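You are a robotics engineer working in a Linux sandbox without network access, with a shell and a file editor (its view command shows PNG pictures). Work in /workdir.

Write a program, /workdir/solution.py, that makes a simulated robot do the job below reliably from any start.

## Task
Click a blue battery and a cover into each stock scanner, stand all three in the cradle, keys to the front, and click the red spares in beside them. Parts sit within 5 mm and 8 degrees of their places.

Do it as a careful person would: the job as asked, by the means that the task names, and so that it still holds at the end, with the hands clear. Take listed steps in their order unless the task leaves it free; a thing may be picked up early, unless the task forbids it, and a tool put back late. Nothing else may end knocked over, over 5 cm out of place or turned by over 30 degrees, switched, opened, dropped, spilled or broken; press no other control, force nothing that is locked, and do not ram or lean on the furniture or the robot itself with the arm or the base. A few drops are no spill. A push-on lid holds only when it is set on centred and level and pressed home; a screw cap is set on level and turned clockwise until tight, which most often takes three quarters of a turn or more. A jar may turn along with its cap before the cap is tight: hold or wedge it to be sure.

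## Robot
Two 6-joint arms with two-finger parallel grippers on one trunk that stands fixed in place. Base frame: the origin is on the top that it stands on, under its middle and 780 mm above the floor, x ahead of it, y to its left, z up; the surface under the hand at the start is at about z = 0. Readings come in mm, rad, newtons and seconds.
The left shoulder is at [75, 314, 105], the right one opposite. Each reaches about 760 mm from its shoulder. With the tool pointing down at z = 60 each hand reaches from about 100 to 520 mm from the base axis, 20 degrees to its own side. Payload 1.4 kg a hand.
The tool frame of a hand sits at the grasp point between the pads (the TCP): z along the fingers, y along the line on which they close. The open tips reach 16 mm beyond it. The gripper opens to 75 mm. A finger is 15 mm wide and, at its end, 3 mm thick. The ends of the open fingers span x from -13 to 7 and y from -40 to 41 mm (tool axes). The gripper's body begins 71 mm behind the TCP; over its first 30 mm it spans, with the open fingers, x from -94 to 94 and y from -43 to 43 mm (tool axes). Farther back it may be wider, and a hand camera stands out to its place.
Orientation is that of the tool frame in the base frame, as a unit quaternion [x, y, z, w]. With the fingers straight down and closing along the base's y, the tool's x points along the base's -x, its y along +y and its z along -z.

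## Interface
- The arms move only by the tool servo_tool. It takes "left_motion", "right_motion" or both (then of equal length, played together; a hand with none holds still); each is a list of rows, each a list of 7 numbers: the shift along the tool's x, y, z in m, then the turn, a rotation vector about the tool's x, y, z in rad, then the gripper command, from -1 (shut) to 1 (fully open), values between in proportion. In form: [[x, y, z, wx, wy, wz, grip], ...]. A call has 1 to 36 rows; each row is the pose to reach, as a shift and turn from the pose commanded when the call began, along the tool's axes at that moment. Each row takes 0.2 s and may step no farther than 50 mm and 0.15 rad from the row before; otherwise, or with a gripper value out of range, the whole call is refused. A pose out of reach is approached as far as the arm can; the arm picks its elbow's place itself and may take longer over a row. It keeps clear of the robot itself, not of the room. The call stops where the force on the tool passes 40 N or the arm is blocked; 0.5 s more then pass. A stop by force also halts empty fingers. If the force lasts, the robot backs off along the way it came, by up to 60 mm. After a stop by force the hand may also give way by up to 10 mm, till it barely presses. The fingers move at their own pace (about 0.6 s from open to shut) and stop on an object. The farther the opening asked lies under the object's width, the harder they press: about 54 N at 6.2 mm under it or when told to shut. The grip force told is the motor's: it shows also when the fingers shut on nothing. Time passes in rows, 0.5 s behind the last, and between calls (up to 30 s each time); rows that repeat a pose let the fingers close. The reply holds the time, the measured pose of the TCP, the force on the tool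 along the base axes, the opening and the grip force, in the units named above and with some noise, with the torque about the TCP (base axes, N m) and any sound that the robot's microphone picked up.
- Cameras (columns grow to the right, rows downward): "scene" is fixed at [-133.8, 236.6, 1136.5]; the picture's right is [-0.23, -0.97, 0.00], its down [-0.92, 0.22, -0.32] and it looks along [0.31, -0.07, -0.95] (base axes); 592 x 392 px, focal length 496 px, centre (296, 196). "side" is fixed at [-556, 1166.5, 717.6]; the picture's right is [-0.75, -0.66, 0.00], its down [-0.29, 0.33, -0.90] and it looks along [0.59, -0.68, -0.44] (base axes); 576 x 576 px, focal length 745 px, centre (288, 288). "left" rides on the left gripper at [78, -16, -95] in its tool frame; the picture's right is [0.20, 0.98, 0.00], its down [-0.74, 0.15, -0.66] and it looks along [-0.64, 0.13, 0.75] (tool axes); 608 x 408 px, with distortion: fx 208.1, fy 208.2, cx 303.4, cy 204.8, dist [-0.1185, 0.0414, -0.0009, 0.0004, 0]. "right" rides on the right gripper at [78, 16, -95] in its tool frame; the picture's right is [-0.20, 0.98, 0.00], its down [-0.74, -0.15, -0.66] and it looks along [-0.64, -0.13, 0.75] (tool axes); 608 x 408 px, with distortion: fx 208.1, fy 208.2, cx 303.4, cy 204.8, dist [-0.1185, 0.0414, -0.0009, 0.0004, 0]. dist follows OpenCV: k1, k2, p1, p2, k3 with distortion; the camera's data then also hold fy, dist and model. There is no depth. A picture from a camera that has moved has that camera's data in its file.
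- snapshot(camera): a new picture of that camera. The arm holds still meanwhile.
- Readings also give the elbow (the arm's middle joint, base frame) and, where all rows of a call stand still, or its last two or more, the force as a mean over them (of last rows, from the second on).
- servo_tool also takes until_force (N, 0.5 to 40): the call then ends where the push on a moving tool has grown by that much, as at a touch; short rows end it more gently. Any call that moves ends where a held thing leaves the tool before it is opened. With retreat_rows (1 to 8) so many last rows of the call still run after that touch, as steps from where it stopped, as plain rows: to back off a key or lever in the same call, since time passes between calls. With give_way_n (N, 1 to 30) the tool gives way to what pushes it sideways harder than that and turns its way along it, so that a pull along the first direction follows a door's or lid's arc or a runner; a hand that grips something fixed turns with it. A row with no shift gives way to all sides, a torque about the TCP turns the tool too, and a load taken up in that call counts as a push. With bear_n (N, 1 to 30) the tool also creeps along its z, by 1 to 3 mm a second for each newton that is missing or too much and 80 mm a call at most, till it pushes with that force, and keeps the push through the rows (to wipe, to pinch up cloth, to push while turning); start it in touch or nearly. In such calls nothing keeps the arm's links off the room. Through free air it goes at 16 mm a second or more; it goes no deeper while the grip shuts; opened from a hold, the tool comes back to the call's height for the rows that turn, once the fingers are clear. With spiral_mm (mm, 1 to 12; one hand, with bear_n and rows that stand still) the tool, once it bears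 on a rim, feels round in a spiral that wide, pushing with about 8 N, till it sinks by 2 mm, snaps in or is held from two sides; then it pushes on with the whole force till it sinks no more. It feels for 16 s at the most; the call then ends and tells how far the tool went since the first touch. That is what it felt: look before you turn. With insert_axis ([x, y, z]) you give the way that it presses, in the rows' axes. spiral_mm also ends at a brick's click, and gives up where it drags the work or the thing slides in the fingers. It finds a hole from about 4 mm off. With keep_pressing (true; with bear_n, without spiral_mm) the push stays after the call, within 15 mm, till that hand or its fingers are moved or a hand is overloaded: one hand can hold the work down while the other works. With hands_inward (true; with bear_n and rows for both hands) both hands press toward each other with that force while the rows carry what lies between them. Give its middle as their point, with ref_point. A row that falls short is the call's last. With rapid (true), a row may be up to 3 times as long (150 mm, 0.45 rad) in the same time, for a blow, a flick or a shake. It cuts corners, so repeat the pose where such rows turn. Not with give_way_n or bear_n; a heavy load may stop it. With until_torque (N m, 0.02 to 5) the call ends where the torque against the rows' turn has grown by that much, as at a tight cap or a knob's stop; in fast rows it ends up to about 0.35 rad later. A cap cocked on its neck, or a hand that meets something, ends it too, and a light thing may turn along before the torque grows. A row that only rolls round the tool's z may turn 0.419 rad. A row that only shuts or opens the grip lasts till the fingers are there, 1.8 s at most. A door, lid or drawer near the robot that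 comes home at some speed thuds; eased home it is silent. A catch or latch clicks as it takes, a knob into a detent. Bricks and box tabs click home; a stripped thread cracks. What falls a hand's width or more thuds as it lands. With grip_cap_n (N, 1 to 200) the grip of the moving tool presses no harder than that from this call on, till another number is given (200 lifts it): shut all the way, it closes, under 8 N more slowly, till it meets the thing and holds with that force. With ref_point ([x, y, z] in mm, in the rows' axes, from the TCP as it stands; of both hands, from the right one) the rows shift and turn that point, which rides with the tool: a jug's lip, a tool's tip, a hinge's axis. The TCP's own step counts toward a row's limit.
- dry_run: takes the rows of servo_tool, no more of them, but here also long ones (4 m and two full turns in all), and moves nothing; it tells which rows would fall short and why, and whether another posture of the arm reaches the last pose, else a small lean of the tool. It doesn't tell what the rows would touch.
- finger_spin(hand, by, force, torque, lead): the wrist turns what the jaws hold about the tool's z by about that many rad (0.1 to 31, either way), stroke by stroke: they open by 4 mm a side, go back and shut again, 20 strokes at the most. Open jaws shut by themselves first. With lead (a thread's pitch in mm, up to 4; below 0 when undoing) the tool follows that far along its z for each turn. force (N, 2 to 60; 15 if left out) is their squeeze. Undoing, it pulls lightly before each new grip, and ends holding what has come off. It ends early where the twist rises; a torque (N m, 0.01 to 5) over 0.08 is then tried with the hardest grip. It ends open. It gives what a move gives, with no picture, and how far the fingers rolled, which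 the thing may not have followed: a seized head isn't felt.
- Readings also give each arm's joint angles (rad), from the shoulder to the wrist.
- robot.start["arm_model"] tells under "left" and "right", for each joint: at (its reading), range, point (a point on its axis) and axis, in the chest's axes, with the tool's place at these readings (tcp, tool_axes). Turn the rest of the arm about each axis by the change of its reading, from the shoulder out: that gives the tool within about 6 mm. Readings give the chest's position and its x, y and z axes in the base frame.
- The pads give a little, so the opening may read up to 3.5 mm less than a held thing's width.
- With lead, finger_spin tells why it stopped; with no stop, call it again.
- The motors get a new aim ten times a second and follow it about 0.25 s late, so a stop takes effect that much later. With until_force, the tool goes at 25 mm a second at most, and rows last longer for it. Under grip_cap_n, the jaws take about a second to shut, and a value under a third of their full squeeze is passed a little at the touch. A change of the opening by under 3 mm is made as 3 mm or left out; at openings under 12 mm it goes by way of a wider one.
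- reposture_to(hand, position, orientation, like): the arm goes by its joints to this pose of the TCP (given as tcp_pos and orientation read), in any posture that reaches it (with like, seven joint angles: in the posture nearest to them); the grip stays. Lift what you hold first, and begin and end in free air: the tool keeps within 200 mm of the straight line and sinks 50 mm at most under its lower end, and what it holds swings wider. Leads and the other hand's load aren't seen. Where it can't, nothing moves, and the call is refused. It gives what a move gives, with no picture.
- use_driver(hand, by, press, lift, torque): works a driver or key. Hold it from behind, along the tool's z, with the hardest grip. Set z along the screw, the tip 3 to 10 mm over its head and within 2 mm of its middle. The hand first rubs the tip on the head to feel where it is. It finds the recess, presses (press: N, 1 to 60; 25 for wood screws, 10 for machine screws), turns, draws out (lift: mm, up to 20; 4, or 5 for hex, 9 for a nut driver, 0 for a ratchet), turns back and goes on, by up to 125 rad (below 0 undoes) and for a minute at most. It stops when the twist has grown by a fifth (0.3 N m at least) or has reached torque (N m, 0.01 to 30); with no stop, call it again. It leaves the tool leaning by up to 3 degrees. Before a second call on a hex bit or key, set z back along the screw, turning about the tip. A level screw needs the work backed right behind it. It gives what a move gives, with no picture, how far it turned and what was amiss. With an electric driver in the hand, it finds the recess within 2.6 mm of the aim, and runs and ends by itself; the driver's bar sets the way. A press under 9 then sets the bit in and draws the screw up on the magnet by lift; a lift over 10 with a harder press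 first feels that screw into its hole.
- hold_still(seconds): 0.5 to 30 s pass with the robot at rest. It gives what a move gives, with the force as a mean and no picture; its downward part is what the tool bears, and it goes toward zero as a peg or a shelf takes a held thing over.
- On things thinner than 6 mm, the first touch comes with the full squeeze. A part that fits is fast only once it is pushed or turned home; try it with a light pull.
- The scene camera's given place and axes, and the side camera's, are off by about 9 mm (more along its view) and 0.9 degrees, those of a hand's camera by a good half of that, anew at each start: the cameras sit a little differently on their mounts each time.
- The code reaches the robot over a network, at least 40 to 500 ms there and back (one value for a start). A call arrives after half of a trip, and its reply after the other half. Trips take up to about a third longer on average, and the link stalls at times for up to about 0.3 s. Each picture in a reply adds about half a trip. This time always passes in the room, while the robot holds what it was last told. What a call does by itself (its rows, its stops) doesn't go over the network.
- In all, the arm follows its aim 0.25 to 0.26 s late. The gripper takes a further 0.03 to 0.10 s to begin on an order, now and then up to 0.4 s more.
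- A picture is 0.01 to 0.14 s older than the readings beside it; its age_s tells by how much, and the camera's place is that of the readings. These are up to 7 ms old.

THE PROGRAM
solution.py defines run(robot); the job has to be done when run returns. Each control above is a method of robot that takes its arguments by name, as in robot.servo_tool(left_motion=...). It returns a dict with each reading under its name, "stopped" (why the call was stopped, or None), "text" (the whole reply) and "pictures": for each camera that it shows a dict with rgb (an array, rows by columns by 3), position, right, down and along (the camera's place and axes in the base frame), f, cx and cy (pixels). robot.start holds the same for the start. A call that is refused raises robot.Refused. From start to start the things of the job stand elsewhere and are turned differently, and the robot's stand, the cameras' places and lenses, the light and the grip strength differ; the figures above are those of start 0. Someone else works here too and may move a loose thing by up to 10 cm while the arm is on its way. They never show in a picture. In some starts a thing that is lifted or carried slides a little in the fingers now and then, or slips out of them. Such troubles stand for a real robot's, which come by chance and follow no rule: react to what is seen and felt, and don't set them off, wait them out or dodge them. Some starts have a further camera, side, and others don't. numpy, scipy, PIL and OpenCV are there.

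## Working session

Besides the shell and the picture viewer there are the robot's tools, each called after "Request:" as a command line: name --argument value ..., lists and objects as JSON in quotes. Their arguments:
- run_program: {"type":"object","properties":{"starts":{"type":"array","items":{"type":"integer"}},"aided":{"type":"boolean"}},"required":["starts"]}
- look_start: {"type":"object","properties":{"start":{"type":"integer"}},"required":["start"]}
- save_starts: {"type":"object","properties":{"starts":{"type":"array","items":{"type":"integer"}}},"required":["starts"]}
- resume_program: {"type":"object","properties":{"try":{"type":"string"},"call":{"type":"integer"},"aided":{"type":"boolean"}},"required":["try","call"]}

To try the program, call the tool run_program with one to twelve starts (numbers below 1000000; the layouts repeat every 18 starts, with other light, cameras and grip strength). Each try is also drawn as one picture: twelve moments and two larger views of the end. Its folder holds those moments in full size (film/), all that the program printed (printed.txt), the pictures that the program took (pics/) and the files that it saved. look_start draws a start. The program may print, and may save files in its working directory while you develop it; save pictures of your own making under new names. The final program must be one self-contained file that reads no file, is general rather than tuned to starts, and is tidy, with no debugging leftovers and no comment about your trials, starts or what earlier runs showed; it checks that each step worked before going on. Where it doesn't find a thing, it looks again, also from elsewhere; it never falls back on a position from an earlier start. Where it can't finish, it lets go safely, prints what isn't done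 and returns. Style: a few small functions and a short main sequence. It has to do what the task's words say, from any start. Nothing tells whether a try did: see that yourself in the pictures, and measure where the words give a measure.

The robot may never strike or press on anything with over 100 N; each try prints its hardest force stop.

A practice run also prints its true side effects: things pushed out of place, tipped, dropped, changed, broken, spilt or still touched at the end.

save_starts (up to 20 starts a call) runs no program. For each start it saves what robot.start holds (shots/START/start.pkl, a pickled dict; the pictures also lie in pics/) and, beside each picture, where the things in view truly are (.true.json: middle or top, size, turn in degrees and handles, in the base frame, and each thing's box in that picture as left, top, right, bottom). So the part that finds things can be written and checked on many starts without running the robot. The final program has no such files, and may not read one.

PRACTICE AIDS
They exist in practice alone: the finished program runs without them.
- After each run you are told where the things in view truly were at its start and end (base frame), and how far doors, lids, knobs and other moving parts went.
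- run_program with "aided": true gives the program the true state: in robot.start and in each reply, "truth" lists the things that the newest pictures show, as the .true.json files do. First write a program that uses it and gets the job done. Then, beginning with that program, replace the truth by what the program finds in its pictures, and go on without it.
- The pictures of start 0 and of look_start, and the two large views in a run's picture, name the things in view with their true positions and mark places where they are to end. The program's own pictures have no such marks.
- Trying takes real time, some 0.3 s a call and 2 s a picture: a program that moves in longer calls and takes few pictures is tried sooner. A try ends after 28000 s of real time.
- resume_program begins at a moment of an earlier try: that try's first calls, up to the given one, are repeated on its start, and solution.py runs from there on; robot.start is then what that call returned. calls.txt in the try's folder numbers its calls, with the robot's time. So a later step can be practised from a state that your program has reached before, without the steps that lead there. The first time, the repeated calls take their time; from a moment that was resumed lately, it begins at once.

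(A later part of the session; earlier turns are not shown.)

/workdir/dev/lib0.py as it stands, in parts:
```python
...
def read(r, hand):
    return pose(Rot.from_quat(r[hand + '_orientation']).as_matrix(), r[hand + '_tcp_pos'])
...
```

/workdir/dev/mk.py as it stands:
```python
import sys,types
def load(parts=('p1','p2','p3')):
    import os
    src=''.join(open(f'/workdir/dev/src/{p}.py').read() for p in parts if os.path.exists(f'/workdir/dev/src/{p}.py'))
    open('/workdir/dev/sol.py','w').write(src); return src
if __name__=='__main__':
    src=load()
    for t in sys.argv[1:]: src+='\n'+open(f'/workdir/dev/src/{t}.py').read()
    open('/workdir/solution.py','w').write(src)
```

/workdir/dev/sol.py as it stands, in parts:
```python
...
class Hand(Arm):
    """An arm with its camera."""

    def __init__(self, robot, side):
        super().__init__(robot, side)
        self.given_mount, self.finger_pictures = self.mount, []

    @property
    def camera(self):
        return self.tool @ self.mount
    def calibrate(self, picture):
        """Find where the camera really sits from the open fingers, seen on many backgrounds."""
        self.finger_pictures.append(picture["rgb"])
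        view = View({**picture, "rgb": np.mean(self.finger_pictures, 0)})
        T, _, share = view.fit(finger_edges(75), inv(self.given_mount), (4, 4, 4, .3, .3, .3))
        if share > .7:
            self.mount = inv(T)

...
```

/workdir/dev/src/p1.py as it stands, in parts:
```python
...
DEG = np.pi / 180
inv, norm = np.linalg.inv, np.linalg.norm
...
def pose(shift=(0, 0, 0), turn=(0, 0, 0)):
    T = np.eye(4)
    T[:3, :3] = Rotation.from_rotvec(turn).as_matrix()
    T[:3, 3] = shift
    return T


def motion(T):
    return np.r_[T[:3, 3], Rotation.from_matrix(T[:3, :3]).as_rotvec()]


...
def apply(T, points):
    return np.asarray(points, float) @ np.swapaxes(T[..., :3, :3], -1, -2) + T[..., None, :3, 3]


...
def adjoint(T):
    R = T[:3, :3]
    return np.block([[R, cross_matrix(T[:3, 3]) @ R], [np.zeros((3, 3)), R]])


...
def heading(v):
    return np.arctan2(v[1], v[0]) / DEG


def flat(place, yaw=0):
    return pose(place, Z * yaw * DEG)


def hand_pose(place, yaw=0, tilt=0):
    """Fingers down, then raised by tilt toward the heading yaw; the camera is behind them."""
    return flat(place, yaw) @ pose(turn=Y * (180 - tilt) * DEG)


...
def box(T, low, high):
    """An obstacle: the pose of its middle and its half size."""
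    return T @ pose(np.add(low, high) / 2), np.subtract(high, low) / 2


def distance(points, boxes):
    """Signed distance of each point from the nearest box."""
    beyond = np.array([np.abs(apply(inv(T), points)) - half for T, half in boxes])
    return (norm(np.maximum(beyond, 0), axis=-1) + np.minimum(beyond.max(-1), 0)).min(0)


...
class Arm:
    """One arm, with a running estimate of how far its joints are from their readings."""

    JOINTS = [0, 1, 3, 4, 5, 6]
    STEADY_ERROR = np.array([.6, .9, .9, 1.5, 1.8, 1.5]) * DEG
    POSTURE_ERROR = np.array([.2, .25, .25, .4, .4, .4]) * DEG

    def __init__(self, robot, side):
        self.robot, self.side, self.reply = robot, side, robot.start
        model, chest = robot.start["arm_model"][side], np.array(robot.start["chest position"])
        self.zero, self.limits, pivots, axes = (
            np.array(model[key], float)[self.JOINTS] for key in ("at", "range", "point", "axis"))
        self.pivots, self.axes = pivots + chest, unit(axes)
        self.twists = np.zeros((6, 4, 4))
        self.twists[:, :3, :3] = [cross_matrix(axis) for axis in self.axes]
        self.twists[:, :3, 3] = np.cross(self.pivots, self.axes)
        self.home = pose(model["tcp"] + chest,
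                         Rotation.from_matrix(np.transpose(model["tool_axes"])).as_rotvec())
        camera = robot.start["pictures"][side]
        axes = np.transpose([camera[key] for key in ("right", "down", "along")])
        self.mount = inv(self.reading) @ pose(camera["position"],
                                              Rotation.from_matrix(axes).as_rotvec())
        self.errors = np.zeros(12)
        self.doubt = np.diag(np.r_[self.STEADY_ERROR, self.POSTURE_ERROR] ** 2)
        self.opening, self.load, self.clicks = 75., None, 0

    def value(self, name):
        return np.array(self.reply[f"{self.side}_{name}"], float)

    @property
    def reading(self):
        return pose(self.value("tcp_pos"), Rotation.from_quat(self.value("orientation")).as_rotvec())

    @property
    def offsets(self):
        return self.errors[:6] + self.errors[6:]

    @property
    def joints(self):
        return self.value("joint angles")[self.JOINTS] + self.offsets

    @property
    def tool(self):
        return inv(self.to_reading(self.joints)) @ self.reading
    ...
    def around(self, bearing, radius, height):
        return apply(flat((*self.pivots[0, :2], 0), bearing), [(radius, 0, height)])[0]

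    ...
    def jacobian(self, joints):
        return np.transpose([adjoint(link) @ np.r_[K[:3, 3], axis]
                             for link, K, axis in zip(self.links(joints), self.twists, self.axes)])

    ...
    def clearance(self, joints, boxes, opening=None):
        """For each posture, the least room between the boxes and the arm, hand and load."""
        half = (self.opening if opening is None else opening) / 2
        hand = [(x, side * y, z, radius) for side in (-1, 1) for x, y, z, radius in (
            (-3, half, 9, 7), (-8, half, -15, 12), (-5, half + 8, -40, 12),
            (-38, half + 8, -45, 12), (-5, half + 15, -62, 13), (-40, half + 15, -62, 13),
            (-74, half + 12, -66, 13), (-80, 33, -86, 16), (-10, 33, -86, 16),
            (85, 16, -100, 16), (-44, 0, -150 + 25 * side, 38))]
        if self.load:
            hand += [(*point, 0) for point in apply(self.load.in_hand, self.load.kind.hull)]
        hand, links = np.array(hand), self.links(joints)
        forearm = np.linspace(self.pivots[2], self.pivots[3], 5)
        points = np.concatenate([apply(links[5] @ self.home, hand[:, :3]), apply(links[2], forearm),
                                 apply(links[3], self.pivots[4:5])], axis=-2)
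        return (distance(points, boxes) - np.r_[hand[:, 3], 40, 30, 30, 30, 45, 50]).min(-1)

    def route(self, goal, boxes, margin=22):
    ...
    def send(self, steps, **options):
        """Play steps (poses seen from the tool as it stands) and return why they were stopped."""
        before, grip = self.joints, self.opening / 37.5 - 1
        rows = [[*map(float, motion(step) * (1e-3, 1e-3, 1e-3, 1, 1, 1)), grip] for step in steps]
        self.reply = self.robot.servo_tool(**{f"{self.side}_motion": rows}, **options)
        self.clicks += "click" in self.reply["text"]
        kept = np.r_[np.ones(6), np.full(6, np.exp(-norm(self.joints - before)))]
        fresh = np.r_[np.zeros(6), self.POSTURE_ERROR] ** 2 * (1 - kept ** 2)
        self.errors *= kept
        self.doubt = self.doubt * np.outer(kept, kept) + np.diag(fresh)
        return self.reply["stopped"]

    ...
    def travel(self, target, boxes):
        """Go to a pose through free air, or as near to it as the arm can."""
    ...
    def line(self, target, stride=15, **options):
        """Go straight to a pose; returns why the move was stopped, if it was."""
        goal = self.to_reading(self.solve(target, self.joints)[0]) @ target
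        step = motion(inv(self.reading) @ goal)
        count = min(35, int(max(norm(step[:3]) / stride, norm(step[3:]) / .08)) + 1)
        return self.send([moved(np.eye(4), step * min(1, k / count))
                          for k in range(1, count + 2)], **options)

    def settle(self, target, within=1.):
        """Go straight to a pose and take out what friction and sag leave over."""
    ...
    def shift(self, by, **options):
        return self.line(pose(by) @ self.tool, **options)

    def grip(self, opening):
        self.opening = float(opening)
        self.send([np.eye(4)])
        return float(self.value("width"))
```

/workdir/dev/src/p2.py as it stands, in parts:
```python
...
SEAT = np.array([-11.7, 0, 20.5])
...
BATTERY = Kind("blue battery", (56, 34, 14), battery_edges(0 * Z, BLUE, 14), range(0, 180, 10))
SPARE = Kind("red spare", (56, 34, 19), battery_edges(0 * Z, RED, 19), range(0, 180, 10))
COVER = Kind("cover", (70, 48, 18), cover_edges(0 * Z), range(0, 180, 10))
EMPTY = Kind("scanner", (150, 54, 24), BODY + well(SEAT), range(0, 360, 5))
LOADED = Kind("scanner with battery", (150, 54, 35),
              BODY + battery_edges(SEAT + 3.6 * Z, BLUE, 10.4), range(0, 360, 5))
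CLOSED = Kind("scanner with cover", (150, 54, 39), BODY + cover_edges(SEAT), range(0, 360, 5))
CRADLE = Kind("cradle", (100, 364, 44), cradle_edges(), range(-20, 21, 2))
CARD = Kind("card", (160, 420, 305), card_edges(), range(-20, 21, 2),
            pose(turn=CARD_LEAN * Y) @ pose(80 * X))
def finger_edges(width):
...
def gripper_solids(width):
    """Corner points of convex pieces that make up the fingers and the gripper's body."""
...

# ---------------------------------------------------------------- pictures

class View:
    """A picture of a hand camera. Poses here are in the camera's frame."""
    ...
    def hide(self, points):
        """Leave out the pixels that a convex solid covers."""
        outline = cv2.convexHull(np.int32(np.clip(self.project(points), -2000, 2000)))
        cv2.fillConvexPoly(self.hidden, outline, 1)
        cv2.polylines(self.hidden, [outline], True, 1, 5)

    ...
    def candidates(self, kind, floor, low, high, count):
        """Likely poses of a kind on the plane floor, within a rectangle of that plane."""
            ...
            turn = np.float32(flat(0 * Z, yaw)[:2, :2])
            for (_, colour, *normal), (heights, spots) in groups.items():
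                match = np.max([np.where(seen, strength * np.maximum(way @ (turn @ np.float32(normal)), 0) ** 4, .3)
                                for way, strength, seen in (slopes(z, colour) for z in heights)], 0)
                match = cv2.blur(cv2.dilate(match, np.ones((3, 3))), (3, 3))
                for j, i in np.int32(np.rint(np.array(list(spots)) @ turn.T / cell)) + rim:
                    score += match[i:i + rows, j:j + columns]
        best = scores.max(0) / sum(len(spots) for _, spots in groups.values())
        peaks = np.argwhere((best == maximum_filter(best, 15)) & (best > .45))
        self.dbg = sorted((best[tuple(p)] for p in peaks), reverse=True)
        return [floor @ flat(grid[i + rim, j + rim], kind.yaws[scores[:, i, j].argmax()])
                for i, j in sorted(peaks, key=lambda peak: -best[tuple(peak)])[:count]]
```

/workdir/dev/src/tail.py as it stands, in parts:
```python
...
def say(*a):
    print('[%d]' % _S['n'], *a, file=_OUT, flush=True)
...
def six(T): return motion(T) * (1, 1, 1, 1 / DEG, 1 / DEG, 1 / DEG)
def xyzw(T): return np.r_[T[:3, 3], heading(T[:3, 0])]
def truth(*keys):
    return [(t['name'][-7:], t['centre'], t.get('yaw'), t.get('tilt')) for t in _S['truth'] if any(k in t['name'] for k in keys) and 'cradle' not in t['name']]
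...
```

View /workdir/pics/a.png

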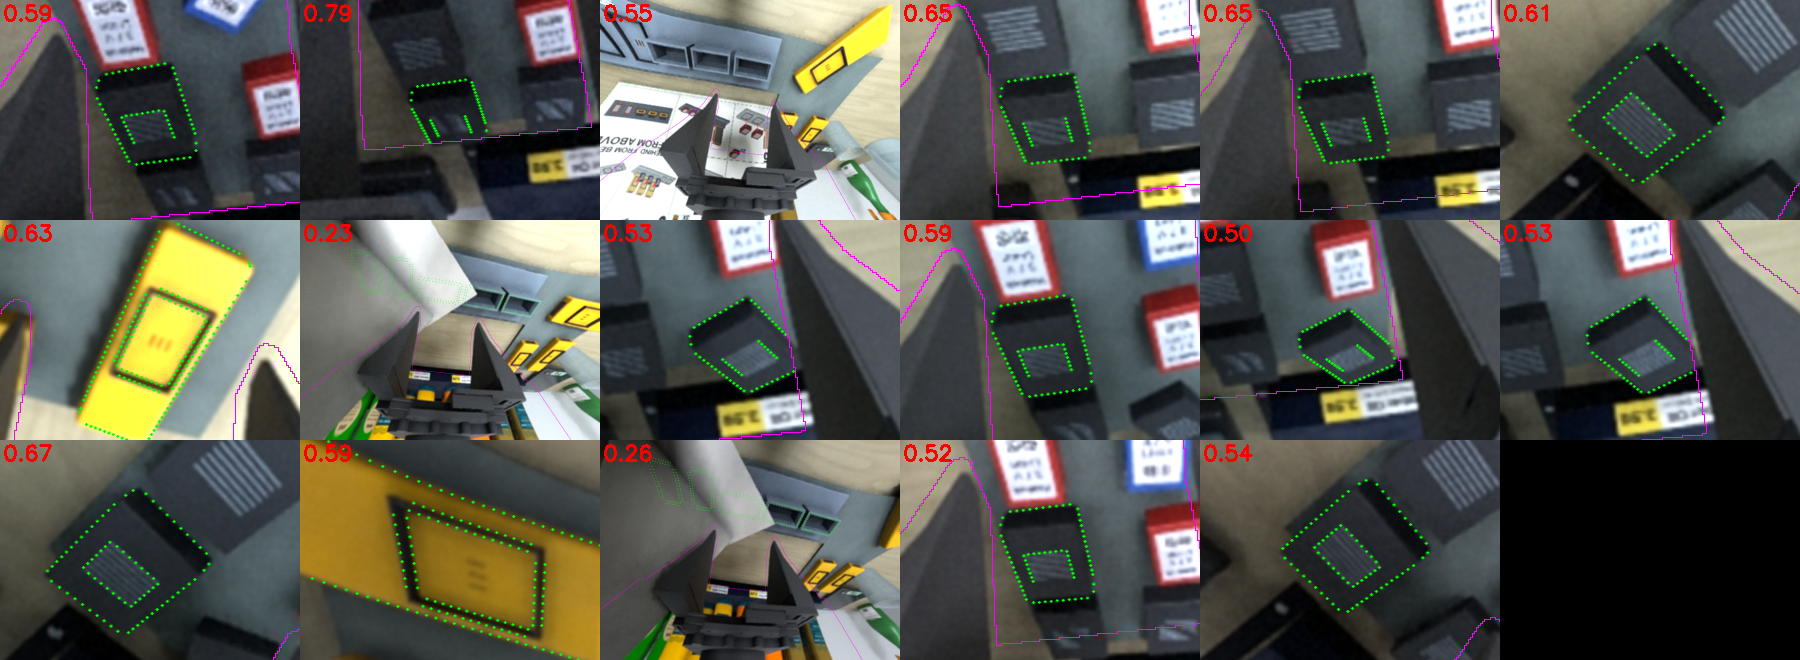

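```bash
cd /workdir/dev; python3 - <<'E'
s=open('src/p1.py').read()
s=s.replace('''        self.errors = np.zeros(12)
        self.doubt = np.diag(np.r_[self.STEADY_ERROR, self.POSTURE_ERROR] ** 2)
''','''        self.errors, self.checked_at = np.zeros((2, 6)), self.value("joint angles")
''')
s=s.replace('''        return self.errors[:6] + self.errors[6:]
''','''        return self.errors[0] + self.errors[1] * self.nearness
''')
s=s.replace('''    @property
    def offsets(self):''','''    @property
    def nearness(self):
        """How much of the error found in the last checked posture holds in the present one."""
        return np.exp(-norm(self.value("joint angles") - self.checked_at))

    @property
    def offsets(self):''')
a=s.index("        kept = np.r_[np.ones(6)"); b=s.index('        return self.reply["stopped"]')
s=s[:a]+s[b:]
s=s.replace("before, grip = self.joints, self.opening / 37.5 - 1","grip = self.opening / 37.5 - 1")
s=s.replace('''        if self.load:
            hand += [(*point, 0) for point in apply(self.load.in_hand, self.load.kind.hull)]
        hand, links = np.array(hand), self.links(joints)
''','''        load = apply(self.load.in_hand, self.load.kind.hull) if self.load else np.zeros((1, 3))
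        hand, links = np.array([(*point, 0) for point in load] + hand), self.links(joints)
''')
s=s.replace('''        return (distance(points, boxes) - np.r_[hand[:, 3], 40, 30, 30, 30, 45, 50]).min(-1)
''','''        room = distance(points, boxes) - np.r_[hand[:, 3], 40, 30, 30, 30, 45, 50]
        from_base = norm(points[..., :len(load), :2] - self.pivots[0, :2], axis=-1) - 70
        return np.minimum(room.min(-1), from_base.min(-1))
''')
s=s.replace("POSTURE_ERROR = np.array([.2, .25, .25, .4, .4, .4])","POSTURE_ERROR = np.array([.3, .3, .3, .5, .6, .5])")
open('src/p1.py','w').write(s)
s=open('src/p2.py').read()
s=s.replace("        self.dbg = sorted((best[tuple(p)] for p in peaks), reverse=True)\n","").replace("(best > .45)","(best > .55)")
open('src/p2.py','w').write(s)
E
cat > src/p3.py <<'E'


# ---------------------------------------------------------------- the map

class Part:
    def __init__(self, kind, T):
        self.kind, self.pose, self.in_hand, self.done, self.share = kind, T, None, False, 0


class Hand(Arm):
    """An arm with its camera."""

    def __init__(self, robot, side):
        super().__init__(robot, side)
        self.given_mount, self.finger_pictures = self.mount, []

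    @property
    def camera(self):
        return self.tool @ self.mount

    def calibrate(self, picture):
        """Find where the camera really sits from the open fingers, seen on many backgrounds."""
        self.finger_pictures.append(picture["rgb"])
        view = View({**picture, "rgb": np.mean(self.finger_pictures, 0)})
        T, _, share = view.fit(finger_edges(75), inv(self.given_mount), (4, 4, 4, .3, .3, .3))
        if share > .7:
            self.mount = inv(T)

    def view(self):
        picture = self.robot.snapshot(camera=self.side)["pictures"][self.side]
        width = self.value("width")
        if width > 74.5 and len(self.finger_pictures) < 8:
            self.calibrate(picture)
        view = View(picture)
        for solid in gripper_solids(width):
            view.hide(apply(inv(self.mount), solid))
        return view


class Bench:
    """The hands and the parts. A Kalman filter keeps joint errors and part poses in agreement."""

    LYING = [0, 1, 2, 5]

    def __init__(self, robot):
        self.hands = self.left, self.right = Hand(robot, "left"), Hand(robot, "right")
        self.parts = []
        self.doubt = np.diag(np.tile(np.r_[Arm.STEADY_ERROR, Arm.POSTURE_ERROR], 2) ** 2)

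    def all(self, *kinds):
        return [part for part in self.parts if part.kind in kinds and not part.done]

    def add(self, kind, T):
        self.parts.append(Part(kind, T))
        self.doubt = np.pad(self.doubt, (0, 4))
        self.place(self.parts[-1], T)
        return self.parts[-1]

    def place(self, part, T):
        """Start afresh on a part that lies at about T."""
        part.pose, part.in_hand = flat((*T[:2, 3], 6), heading(T[:3, 0])), None
        slots = 24 + 4 * self.parts.index(part) + np.arange(4)
        self.doubt[slots], self.doubt[:, slots] = 0, 0
        self.doubt[slots, slots] = np.array([60, 60, 5, 20 * DEG]) ** 2

    def observe(self, hand, part, seen, covariance):
        """Take in a part's pose in a hand's camera, unless it disagrees with what is known."""
        arm = 12 * self.hands.index(hand) + np.arange(12)
        slots = 24 + 4 * self.parts.index(part) + np.arange(4)
        kept, fresh = np.ones(len(self.doubt)), np.zeros(len(self.doubt))
        kept[arm[6:]] = hand.nearness
        fresh[arm[6:]] = Arm.POSTURE_ERROR ** 2 * (1.02 - hand.nearness ** 2)
        fresh[slots] = np.array([.7, .7, .5, .3 * DEG]) ** 2
        doubt = self.doubt * np.outer(kept, kept) + np.diag(fresh)
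        T, H = hand.camera @ seen, np.zeros((6, len(doubt)))
        H[:, arm] = -np.tile(adjoint(inv(T)) @ hand.jacobian(hand.joints), 2)
        H[self.LYING, slots] = 1
        miss = motion(inv(part.pose) @ T)
        weight = inv(H @ doubt @ H.T + covariance + np.diag([0, 0, 0, .25 * DEG, .25 * DEG, 0]) ** 2)
        if miss @ weight @ miss > 40:
            return False
        gain = doubt @ H.T @ weight
        self.doubt, change = doubt - gain @ H @ doubt, gain @ miss
        hand.errors[1] *= hand.nearness
        hand.checked_at = hand.value("joint angles")
        for one, step in zip(self.hands, change[:24].reshape(2, 2, 6)):
            one.errors += step
        for one, step in zip(self.parts, change[24:].reshape(-1, 4)):
            one.pose = one.pose @ flat(step[:3], step[3] / DEG)
        return True

    def update(self, hand, part, seen, covariance):
        """Take in a sighting of a part that may have been moved; false unless it lies flat."""
        if self.observe(hand, part, seen, covariance):
            return True
        self.place(part, hand.camera @ seen)
        return self.observe(hand, part, seen, covariance)

    def spot(self, hand, view, kind, middle, radius):
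        """Sightings (pose in the camera, covariance, share) of a kind round middle, best first."""
        low, high = np.subtract(middle[:2], radius), np.add(middle[:2], radius)
        guesses = view.candidates(kind, inv(hand.camera) @ pose(6 * Z), low, high, 6)
        if kind.yaws.stop > 180:
            guesses += [T @ flat(0 * Z, 180) for T in guesses]
        fits, found = [view.fit(kind.edges, T, (5, 5, 5, 2, 2, 4)) for T in guesses], []
        for fit in sorted(fits, key=lambda fit: -fit[2]):
            if fit[2] > .68 and not any(overlap(kind, fit[0], other[0]) for other in found):
                found.append(fit)
        return found

    def note(self, hand, view, kind, middle, radius):
        """Enter all parts of a kind that a view shows round middle."""
        for seen, covariance, share in self.spot(hand, view, kind, middle, radius):
            T = hand.camera @ seen
            part = next((p for p in self.all(kind) if overlap(kind, p.pose, T)), None) or self.add(kind, T)
            if kind.yaws.stop == 180 and part.pose[:2, 0] @ T[:2, 0] < 0:
                part.pose, slots = part.pose @ flat(0 * Z, 180), 24 + 4 * self.parts.index(part) + np.arange(2)
                self.doubt[slots] *= -1
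                self.doubt[:, slots] *= -1
            if (self.observe(hand, part, seen, covariance)
                    or share > part.share and self.update(hand, part, seen, covariance)):
                part.share = max(part.share, share)

    def obstacles(self, *but):
        boxes = [box(np.eye(4), (-500, -1200, -200), (1200, 1200, 0)),
                 box(np.eye(4), (-80, -55, 0), (30, 55, 900))]
        boxes += [box(cradle.pose, (305, -900, -8), (600, 900, 260)) for cradle in self.all(CRADLE)]
        return boxes + [(part.pose @ part.kind.solid[0], part.kind.solid[1]) for part in self.parts
                        if part.in_hand is None and part.share and part not in but]

    def go(self, hand, target, *but):
        hand.travel(target, self.obstacles(*but))

    def survey(self, hand, kinds, lookouts):
        for bearing, radius, tilt in lookouts:
            self.go(hand, hand_pose(hand.around(bearing, radius, 150), bearing, tilt))
            view = hand.view()
            for kind in kinds:
                self.note(hand, view, kind, hand.around(bearing, radius + 3 * tilt, 0), 190)


def overlap(kind, a, b):
    return np.all(np.abs((inv(a) @ b)[:2, 3]) < .7 * kind.size[:2])
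E
cat > src/x1.py <<'E'
def relook(b, hand, part, spread=(6, 6, 5, 1.5, 1.5, 4), view=None):
    view = view or hand.view(); old = part.pose
    M, cov, share = view.fit(part.kind.edges, inv(hand.camera) @ part.pose, spread)
    if share < .65:
        say('lost', share)
        f = [f for f in b.spot(hand, view, part.kind, part.pose[:3, 3], 120) if not any(overlap(part.kind, p.pose, hand.camera @ f[0]) for p in b.all(part.kind) if p is not part)]
        if f: M, cov, share = f[0]
        if part.kind.yaws.stop == 180 and (hand.camera @ M)[:2, 0] @ old[:2, 0] < 0: M = M @ flat(0 * Z, 180)
    ok = b.update(hand, part, M, cov)
    say('look', part.kind.name, ok, 'share %.2f' % share, xyzw(part.pose), 'moved', six(inv(old) @ part.pose)[[0, 1, 2, 5]], 'res', six(inv(part.pose) @ hand.camera @ M), 'dq', hand.offsets / DEG)
def inhand(hand, view=None):
    view = view or hand.view(); p = hand.load
    M, cov, share = view.fit(p.kind.edges, inv(hand.mount) @ p.in_hand, (3, 2, 3, 1.5, 4, 1.5))
    say('inhand %.2f' % share, six(inv(p.in_hand) @ hand.mount @ M), 'sd', np.sqrt(np.diag(cov)) * (1, 1, 1, 57, 57, 57))
    if share > .5: p.in_hand = hand.mount @ M
    view.hide(apply(inv(hand.mount) @ p.in_hand, p.kind.hull))
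    return view
def take(b, hand, part, grasp, opening):
    b.go(hand, pose(50 * Z) @ part.pose @ grasp); hand.grip(opening)
    relook(b, hand, part)
    hand.settle(pose(25 * Z) @ part.pose @ grasp)
    relook(b, hand, part)
    hand.settle(pose(22 * Z) @ part.pose @ grasp)
    hand.line(part.pose @ grasp, until_force=12)
    hand.settle(part.pose @ grasp)
    relook(b, hand, part)
    part.in_hand = inv(hand.tool) @ part.pose
    say('width', hand.grip(0), hand.value('grip_force'), 'vs plan', six(grasp @ part.in_hand)); hand.load = part
    inhand(hand)
    hand.shift(40 * Z); inhand(hand)
def drop(b, hand, opening):
    p = hand.load; b.place(p, hand.tool @ p.in_hand); hand.load = None
    hand.grip(opening)
def start(robot):
    b = Bench(robot); L, R = b.left, b.right
    b.survey(L, [EMPTY], [(70, 230, 20), (52, 330, 25)])
    b.survey(L, [CRADLE, CARD], [(-20, 180, 10), (0, 200, 15)])
    b.survey(R, [CRADLE], [(66, 380, 25)])
    b.survey(R, [BATTERY, SPARE, COVER], [(35, 260, 10), (15, 400, 20), (15, 300, 10)])
    for p in b.parts: say(p.kind.name, xyzw(p.pose), '%.2f' % p.share)
    for h in (L, R): say(h.side, six(inv(h.given_mount) @ h.mount), h.offsets / DEG)
    return b, L, R, b.all(CRADLE)[0]
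def bring(b, L, s, spot):
    take(b, L, s, hand_pose((0, 0, 18)), 75)
    b.go(L, pose(30 * Z) @ spot @ inv(s.in_hand)); inhand(L)
    L.line(pose(-8 * Z) @ spot @ inv(s.in_hand), until_force=8)
    say('touch at', six(inv(spot) @ L.tool @ s.in_hand)); drop(b, L, 75)
    L.shift(50 * Z); relook(b, L, s)
    b.go(L, hand_pose(L.around(30, 200, 150), 30, 10))
def fit_in(b, R, s, kind, nxt, h):
    p = min(b.all(kind), key=lambda p: p.pose[0, 3])
    if abs((heading(p.pose[:3, 0]) - R.bearing(p.pose[:3, 3]) + 180) % 360 - 180) > 90: b.place(p, p.pose @ flat(0 * Z, 180))
    take(b, R, p, hand_pose((0, 0, h)), kind.size[1] + 16)
    seat = lambda: s.pose @ flat(SEAT, 180)
    rel = lambda *a: say('rel', six(inv(seat()) @ R.tool @ p.in_hand), *a)
    up = 4 if kind is BATTERY else 14
    b.go(R, pose((up + 30) * Z) @ seat() @ inv(p.in_hand))
    for hh in (14, 6, 6):
        relook(b, R, s, view=inhand(R))
        R.settle(pose((up + hh) * Z) @ seat() @ inv(p.in_hand), .4)
        rel()
    R.line(pose(-5 * Z) @ seat() @ inv(p.in_hand), until_force=8)
    rel(); relook(b, R, s, view=inhand(R)); rel()
    R.send([np.eye(4)] * 10, bear_n=28)
    rel(); relook(b, R, s, view=inhand(R)); rel(truth('stock', 'ner batt', 'cover'))
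    drop(b, R, kind.size[1] + 16); p.done = True; p.share = 0; s.kind = nxt
    R.shift(40 * Z); relook(b, R, s)
def run(robot):
    b, L, R, cr = start(robot)
    s = min(b.all(EMPTY), key=lambda p: p.pose[0, 3])
    bring(b, L, s, cr.pose @ flat((0, -280, 0), -90))
    fit_in(b, R, s, BATTERY, LOADED, 21.5)
    fit_in(b, R, s, COVER, CLOSED, 19)
E
python3 mk.py x1 tail
```

```text
(no output)
```

Request:
run_program --starts '[6]' --aided true

```text
start 6: the program ran to its end; ended at 5 s after 2 calls; force stops 0; side effects: none; picture: runs/006_start6/film.png
truly, at the start (base frame, mm): stock scanner middle [425.0, 535.0, 21.0], turned -88.0 degrees; stock scanner middle [423.0, 635.0, 21.0], turned -93.0 degrees; stock scanner middle [263.0, 585.0, 21.0], turned -89.0 degrees; scanner battery middle [217.0, -160.0, 15.0], turned -87.0 degrees; scanner battery middle [219.0, -240.0, 15.0], turned -94.0 degrees; scanner battery middle [289.0, -153.0, 15.0], turned 94.0 degrees; spare battery middle [301.0, -240.0, 18.0], turned -92.0 degrees; spare battery middle [381.0, -160.0, 18.0], turned -85.0 degrees; battery cover middle [381.0, -245.0, 17.0], turned -90.0 degrees; battery cover middle [467.0, -162.0, 17.0], turned -90.0 degrees; battery cover middle [469.0, -245.0, 17.0], turned -90.0 degrees; rubber stamp middle [250.0, -320.0, 39.0], turned -90.0 degrees; price checker middle [612.0, -345.0, 104.0], turned -90.0 degrees; block of goods-in forms middle [265.0, -460.0, 5.0], turned -90.0 degrees; scanner cradle middle [243.0, 270.0, 30.0], turned -90.0 degrees; shampoo bottle middle [655.0, -181.0, 160.0], turned -88.0 degrees
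truly, at the end (base frame, mm): stock scanner middle [425.0, 535.0, 21.0], turned -88.0 degrees; stock scanner middle [423.0, 635.0, 21.0], turned -93.0 degrees; stock scanner middle [263.0, 585.0, 21.0], turned -89.0 degrees; scanner battery middle [217.0, -160.0, 15.0], turned -87.0 degrees; scanner battery middle [219.0, -240.0, 15.0], turned -94.0 degrees; scanner battery middle [289.0, -153.0, 15.0], turned 94.0 degrees; spare battery middle [301.0, -240.0, 18.0], turned -92.0 degrees; spare battery middle [381.0, -160.0, 18.0], turned -85.0 degrees; battery cover middle [381.0, -245.0, 17.0], turned -90.0 degrees; battery cover middle [467.0, -162.0, 17.0], turned -90.0 degrees; battery cover middle [469.0, -245.0, 17.0], turned -90.0 degrees; rubber stamp middle [250.0, -320.0, 39.0], turned -90.0 degrees; price checker middle [612.0, -345.0, 104.0], turned -90.0 degrees; block of goods-in forms middle [265.0, -460.0, 5.0], turned -90.0 degrees; shampoo bottle middle [655.0, -181.0, 160.0], turned -88.0 degrees; scanner cradle middle [243.0, 270.0, 30.0], turned -90.0 degrees
^^^^^^^^^^^^^^^^^^^^^^^^^^^^^^^^^^^^^^^^^
  File "solution.py", line 697, in survey
    view = hand.view()
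  File "solution.py", line 822, in _logged_view
    _LOG.append(dict(n=_S['n'], name='view', side=self.side, tool=self.tool, mount=self.mount, errors=self.errors.copy(), doubt=self.doubt.copy(), reply={k: x for k, x in self.reply.items() if k not in ('pictures', 'truth')}))
                                                                                                                                ^^^^^^^^^^
AttributeError: 'Hand' object has no attribute 'doubt'. Did you mean: 'mount'?
```

```bash
cd /workdir/runs/006_start6; cut -c1-330 dev.txt
```

```text
[2] Traceback (most recent call last):
  File "solution.py", line 829, in run
    _main(_Proxy(robot))
    ~~~~~^^^^^^^^^^^^^^^
  File "solution.py", line 773, in run
    b, L, R, cr = start(robot)
                  ~~~~~^^^^^^^
  File "solution.py", line 740, in start
    b.survey(L, [EMPTY], [(70, 230, 20), (52, 330, 25)])
    ~~~~~~~~^^^^^^^^^^^^^^^^^^^^^^^^^^^^^^^^^^^^^^^^^^^^
  File "solution.py", line 697, in survey
    view = hand.view()
  File "solution.py", line 822, in _logged_view
    _LOG.append(dict(n=_S['n'], name='view', side=self.side, tool=self.tool, mount=self.mount, errors=self.errors.copy(), doubt=self.doubt.copy(), reply={k: x for k, x in self.reply.items() if k not in ('pictures', 'truth')}))
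                                                                                                                                ^^^^^^^^^^
AttributeError: 'Hand' object has no attribute 'doubt'. Did you mean: 'mount'?

[2] cpu 0.030079107999999993
```

```bash
cd /workdir; ls; ls dev dev/src; wc -l dev/src/*; cat dev/mk.py; cat dev/src/p1.py
```

```text
dev
pics
runs
shots
solution.py
start0
dev:
ba0.py
cov.pkl
dv.py
e1.py
e2.py
errs.pkl
lib0.py
mk.py
mounts.pkl
sol.py
src
t1.py
t10.py
t11.py
t12.py
t13.py
t14.py
t15.py
t16.py
t17.py
t18.py
t19.py
t2.py
t20.py
t3.py
t4.py
t5.py
t6.py
t7.py
t8.py
t9.py
vis0.py

dev/src:
p1.py
p2.py
p3.py
tail.py
x1.py
  287 dev/src/p1.py
  273 dev/src/p2.py
  143 dev/src/p3.py
   56 dev/src/tail.py
   73 dev/src/x1.py
  832 total
import sys,types
def load(parts=('p1','p2','p3')):
    import os
    src=''.join(open(f'/workdir/dev/src/{p}.py').read() for p in parts if os.path.exists(f'/workdir/dev/src/{p}.py'))
    open('/workdir/dev/sol.py','w').write(src); return src
if __name__=='__main__':
    src=load()
    for t in sys.argv[1:]: src+='\n'+open(f'/workdir/dev/src/{t}.py').read()
    open('/workdir/solution.py','w').write(src)
"""Fits batteries and covers to the stock scanners, stands them in the cradle, adds the spares.

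Lengths are in mm. A pose is a 4x4 matrix; a small motion is a shift and a rotation vector.
A part's own frame has x along its length, z up and the origin in the middle of its underside.
"""
import functools
import itertools

import cv2
import numpy as np
from scipy.ndimage import gaussian_filter1d, maximum_filter, maximum_filter1d
from scipy.spatial.transform import Rotation

X, Y, Z = np.eye(3)
DEG = np.pi / 180
inv, norm = np.linalg.inv, np.linalg.norm
RANDOM = np.random.default_rng(0)


class Trouble(Exception):
    """A step did not work out; it may be tried again."""


# ---------------------------------------------------------------- geometry

def pose(shift=(0, 0, 0), turn=(0, 0, 0)):
    T = np.eye(4)
    T[:3, :3] = Rotation.from_rotvec(turn).as_matrix()
    T[:3, 3] = shift
    return T


def motion(T):
    return np.r_[T[:3, 3], Rotation.from_matrix(T[:3, :3]).as_rotvec()]


def moved(T, step):
    return T @ pose(step[:3], step[3:])


def apply(T, points):
    return np.asarray(points, float) @ np.swapaxes(T[..., :3, :3], -1, -2) + T[..., None, :3, 3]


def cross_matrix(v):
    return np.cross(np.eye(3), v)


def adjoint(T):
    R = T[:3, :3]
    return np.block([[R, cross_matrix(T[:3, 3]) @ R], [np.zeros((3, 3)), R]])


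def unit(v):
    return v / (norm(v, axis=-1, keepdims=True) + 1e-12)


def heading(v):
    return np.arctan2(v[1], v[0]) / DEG


def flat(place, yaw=0):
    return pose(place, Z * yaw * DEG)


def hand_pose(place, yaw=0, tilt=0):
    """Fingers down, then raised by tilt toward the heading yaw; the camera is behind them."""
    return flat(place, yaw) @ pose(turn=Y * (180 - tilt) * DEG)


def gap(a, b):
    """Distance in mm and angle in degrees between two poses."""
    step = motion(inv(a) @ b)
    return norm(step[:3]), norm(step[3:]) / DEG


def corners(low, high):
    return np.array(list(itertools.product(*zip(low, high))), float)


def box(T, low, high):
    """An obstacle: the pose of its middle and its half size."""
    return T @ pose(np.add(low, high) / 2), np.subtract(high, low) / 2


def distance(points, boxes):
    """Signed distance of each point from the nearest box."""
    beyond = np.array([np.abs(apply(inv(T), points)) - half for T, half in boxes])
    return (norm(np.maximum(beyond, 0), axis=-1) + np.minimum(beyond.max(-1), 0)).min(0)


# ---------------------------------------------------------------- arms

class Arm:
    """One arm, with a running estimate of how far its joints are from their readings."""

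    JOINTS = [0, 1, 3, 4, 5, 6]
    STEADY_ERROR = np.array([.6, .9, .9, 1.5, 1.8, 1.5]) * DEG
    POSTURE_ERROR = np.array([.3, .3, .3, .5, .6, .5]) * DEG

    def __init__(self, robot, side):
        self.robot, self.side, self.reply = robot, side, robot.start
        model, chest = robot.start["arm_model"][side], np.array(robot.start["chest position"])
        self.zero, self.limits, pivots, axes = (
            np.array(model[key], float)[self.JOINTS] for key in ("at", "range", "point", "axis"))
        self.pivots, self.axes = pivots + chest, unit(axes)
        self.twists = np.zeros((6, 4, 4))
        self.twists[:, :3, :3] = [cross_matrix(axis) for axis in self.axes]
        self.twists[:, :3, 3] = np.cross(self.pivots, self.axes)
        self.home = pose(model["tcp"] + chest,
                         Rotation.from_matrix(np.transpose(model["tool_axes"])).as_rotvec())
        camera = robot.start["pictures"][side]
        axes = np.transpose([camera[key] for key in ("right", "down", "along")])
        self.mount = inv(self.reading) @ pose(camera["position"],
                                              Rotation.from_matrix(axes).as_rotvec())
        self.errors, self.checked_at = np.zeros((2, 6)), self.value("joint angles")
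        self.opening, self.load, self.clicks = 75., None, 0

    def value(self, name):
        return np.array(self.reply[f"{self.side}_{name}"], float)

    @property
    def reading(self):
        return pose(self.value("tcp_pos"), Rotation.from_quat(self.value("orientation")).as_rotvec())

    @property
    def nearness(self):
        """How much of the error found in the last checked posture holds in the present one."""
        return np.exp(-norm(self.value("joint angles") - self.checked_at))

    @property
    def offsets(self):
        return self.errors[0] + self.errors[1] * self.nearness

    @property
    def joints(self):
        return self.value("joint angles")[self.JOINTS] + self.offsets

    @property
    def tool(self):
        return inv(self.to_reading(self.joints)) @ self.reading

    def to_reading(self, joints):
        return self.forward(joints - self.offsets) @ inv(self.forward(joints))

    def bearing(self, place):
        return heading(np.subtract(place[:2], self.pivots[0, :2]))

    def around(self, bearing, radius, height):
        return apply(flat((*self.pivots[0, :2], 0), bearing), [(radius, 0, height)])[0]

    def links(self, joints):
        angles = np.moveaxis(joints - self.zero, -1, 0)[..., None, None]
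        turns = [np.eye(4) + np.sin(a) * K + (1 - np.cos(a)) * (K @ K)
                 for a, K in zip(angles, self.twists)]
        return list(itertools.accumulate(turns, np.matmul))

    def forward(self, joints):
        return self.links(joints)[-1] @ self.home

    def jacobian(self, joints):
        return np.transpose([adjoint(link) @ np.r_[K[:3, 3], axis]
                             for link, K, axis in zip(self.links(joints), self.twists, self.axes)])

    def solve(self, target, joints=None):
        """The joint angles that come nearest to a pose, and by how many mm they miss it."""
        if joints is None:
            joints = np.array([self.bearing(target[:3, 3]) * DEG * self.axes[0, 2],
                               .3, 1.5, 1.2, 1.57, 0])
        weights = np.array([1, 1, 1, 200, 200, 200])
        for _ in range(40):
            T = self.forward(joints)
            miss = weights * motion(inv(T) @ target)
            if norm(miss) < .01:
                break
            A = weights[:, None] * (adjoint(inv(T)) @ self.jacobian(joints))
            step = np.linalg.solve(A.T @ A + 100 * np.eye(6), A.T @ miss)
            joints = np.clip(joints + step / max(1, 2 * np.abs(step).max()),
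                             self.limits[:, 0] + .03 + self.offsets,
                             self.limits[:, 1] - .03 + self.offsets)
        return joints, norm(miss)

    def reaches(self, *targets):
        return all(self.solve(target)[1] < 1 for target in targets)

    def clearance(self, joints, boxes, opening=None):
        """For each posture, the least room between the boxes and the arm, hand and load."""
        half = (self.opening if opening is None else opening) / 2
        hand = [(x, side * y, z, radius) for side in (-1, 1) for x, y, z, radius in (
            (-3, half, 9, 7), (-8, half, -15, 12), (-5, half + 8, -40, 12),
            (-38, half + 8, -45, 12), (-5, half + 15, -62, 13), (-40, half + 15, -62, 13),
            (-74, half + 12, -66, 13), (-80, 33, -86, 16), (-10, 33, -86, 16),
            (85, 16, -100, 16), (-44, 0, -150 + 25 * side, 38))]
        load = apply(self.load.in_hand, self.load.kind.hull) if self.load else np.zeros((1, 3))
        hand, links = np.array([(*point, 0) for point in load] + hand), self.links(joints)
        forearm = np.linspace(self.pivots[2], self.pivots[3], 5)
        points = np.concatenate([apply(links[5] @ self.home, hand[:, :3]), apply(links[2], forearm),
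                                 apply(links[3], self.pivots[4:5])], axis=-2)
        room = distance(points, boxes) - np.r_[hand[:, 3], 40, 30, 30, 30, 45, 50]
        from_base = norm(points[..., :len(load), :2] - self.pivots[0, :2], axis=-1) - 70
        return np.minimum(room.min(-1), from_base.min(-1))

    def route(self, goal, boxes, margin=22):
        """A short chain of postures that keeps the margin, or as much as its ends allow."""
        start = self.joints
        nodes = [start, goal]

        def length(a, b):
            return norm((nodes[a] - nodes[b]) * (1, 1, 1, .5, .5, .2))

        @functools.cache
        def free(a, b):
            path = np.linspace(nodes[a], nodes[b], int(length(a, b) * 30) + 3)
            room, places = self.clearance(path, boxes), self.forward(path)[:, :3, 3]
            allowed = [end_room - 2 + norm(places - end, axis=1) / 8 for end, end_room in ends]
            return np.all(room >= np.minimum(margin, np.min(allowed, axis=0)))

        ends = [(self.forward(q)[:3, 3], self.clearance(q, boxes)) for q in nodes]
        if free(0, 1):
            return nodes
        for spread in (60, 110, 160):
            for _ in range(40):
                between = start + RANDOM.random() * (goal - start)
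                aside = np.r_[RANDOM.normal(0, spread, 2), RANDOM.uniform(0, spread)]
                via, _ = self.solve(pose(aside) @ self.forward(between), between)
                if self.clearance(via, boxes) >= margin:
                    nodes.append(via)
            chains = [(0, *vias, 1) for count in (1, 2)
                      for vias in itertools.permutations(range(2, len(nodes)), count)]
            for chain in sorted(chains, key=lambda c: sum(map(length, c, c[1:]))):
                if all(map(free, chain, chain[1:])):
                    return [nodes[k] for k in chain]
        raise Trouble(f"the {self.side} arm has no free way")

    def send(self, steps, **options):
        """Play steps (poses seen from the tool as it stands) and return why they were stopped."""
        grip = self.opening / 37.5 - 1
        rows = [[*map(float, motion(step) * (1e-3, 1e-3, 1e-3, 1, 1, 1)), grip] for step in steps]
        self.reply = self.robot.servo_tool(**{f"{self.side}_motion": rows}, **options)
        self.clicks += "click" in self.reply["text"]
        return self.reply["stopped"]

    def follow(self, readings):
        origin = self.reading
        for first in range(0, len(readings), 35):
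            part = readings[first:first + 35]
            stopped = self.send([inv(origin) @ T for T in (*part, part[-1])])
            if stopped:
                raise Trouble(f"the {self.side} arm was stopped: {stopped}")
            origin = part[-1]

    def travel(self, target, boxes):
        """Go to a pose through free air, or as near to it as the arm can."""
        chain = self.route(self.solve(target)[0], boxes)
        path = np.vstack([np.linspace(a, b, 60) for a, b in zip(chain, chain[1:])])
        poses = self.forward(path - self.offsets)
        rows = np.cumsum([0] + [max(np.divide(gap(a, b), (28, 5.5)))
                                for a, b in zip(poses, poses[1:])])
        eased = (1 - np.cos(np.linspace(0, np.pi, int(rows[-1] * np.pi / 2) + 3)[1:])) / 2
        path = np.transpose([np.interp(eased * rows[-1], rows, angle) for angle in path.T])
        self.follow(list(self.forward(path - self.offsets)))

    def line(self, target, stride=15, **options):
        """Go straight to a pose; returns why the move was stopped, if it was."""
        goal = self.to_reading(self.solve(target, self.joints)[0]) @ target
        step = motion(inv(self.reading) @ goal)
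        count = min(35, int(max(norm(step[:3]) / stride, norm(step[3:]) / .08)) + 1)
        return self.send([moved(np.eye(4), step * min(1, k / count))
                          for k in range(1, count + 2)], **options)

    def settle(self, target, within=1.):
        """Go straight to a pose and take out what friction and sag leave over."""
        for _ in range(5):
            stopped = self.line(target)
            if stopped:
                raise Trouble(f"the {self.side} arm was stopped: {stopped}")
            off, turned = gap(self.tool, target)
            if off < within and turned < .8 * within:
                break

    def shift(self, by, **options):
        return self.line(pose(by) @ self.tool, **options)

    def grip(self, opening):
        self.opening = float(opening)
        self.send([np.eye(4)])
        return float(self.value("width"))
```

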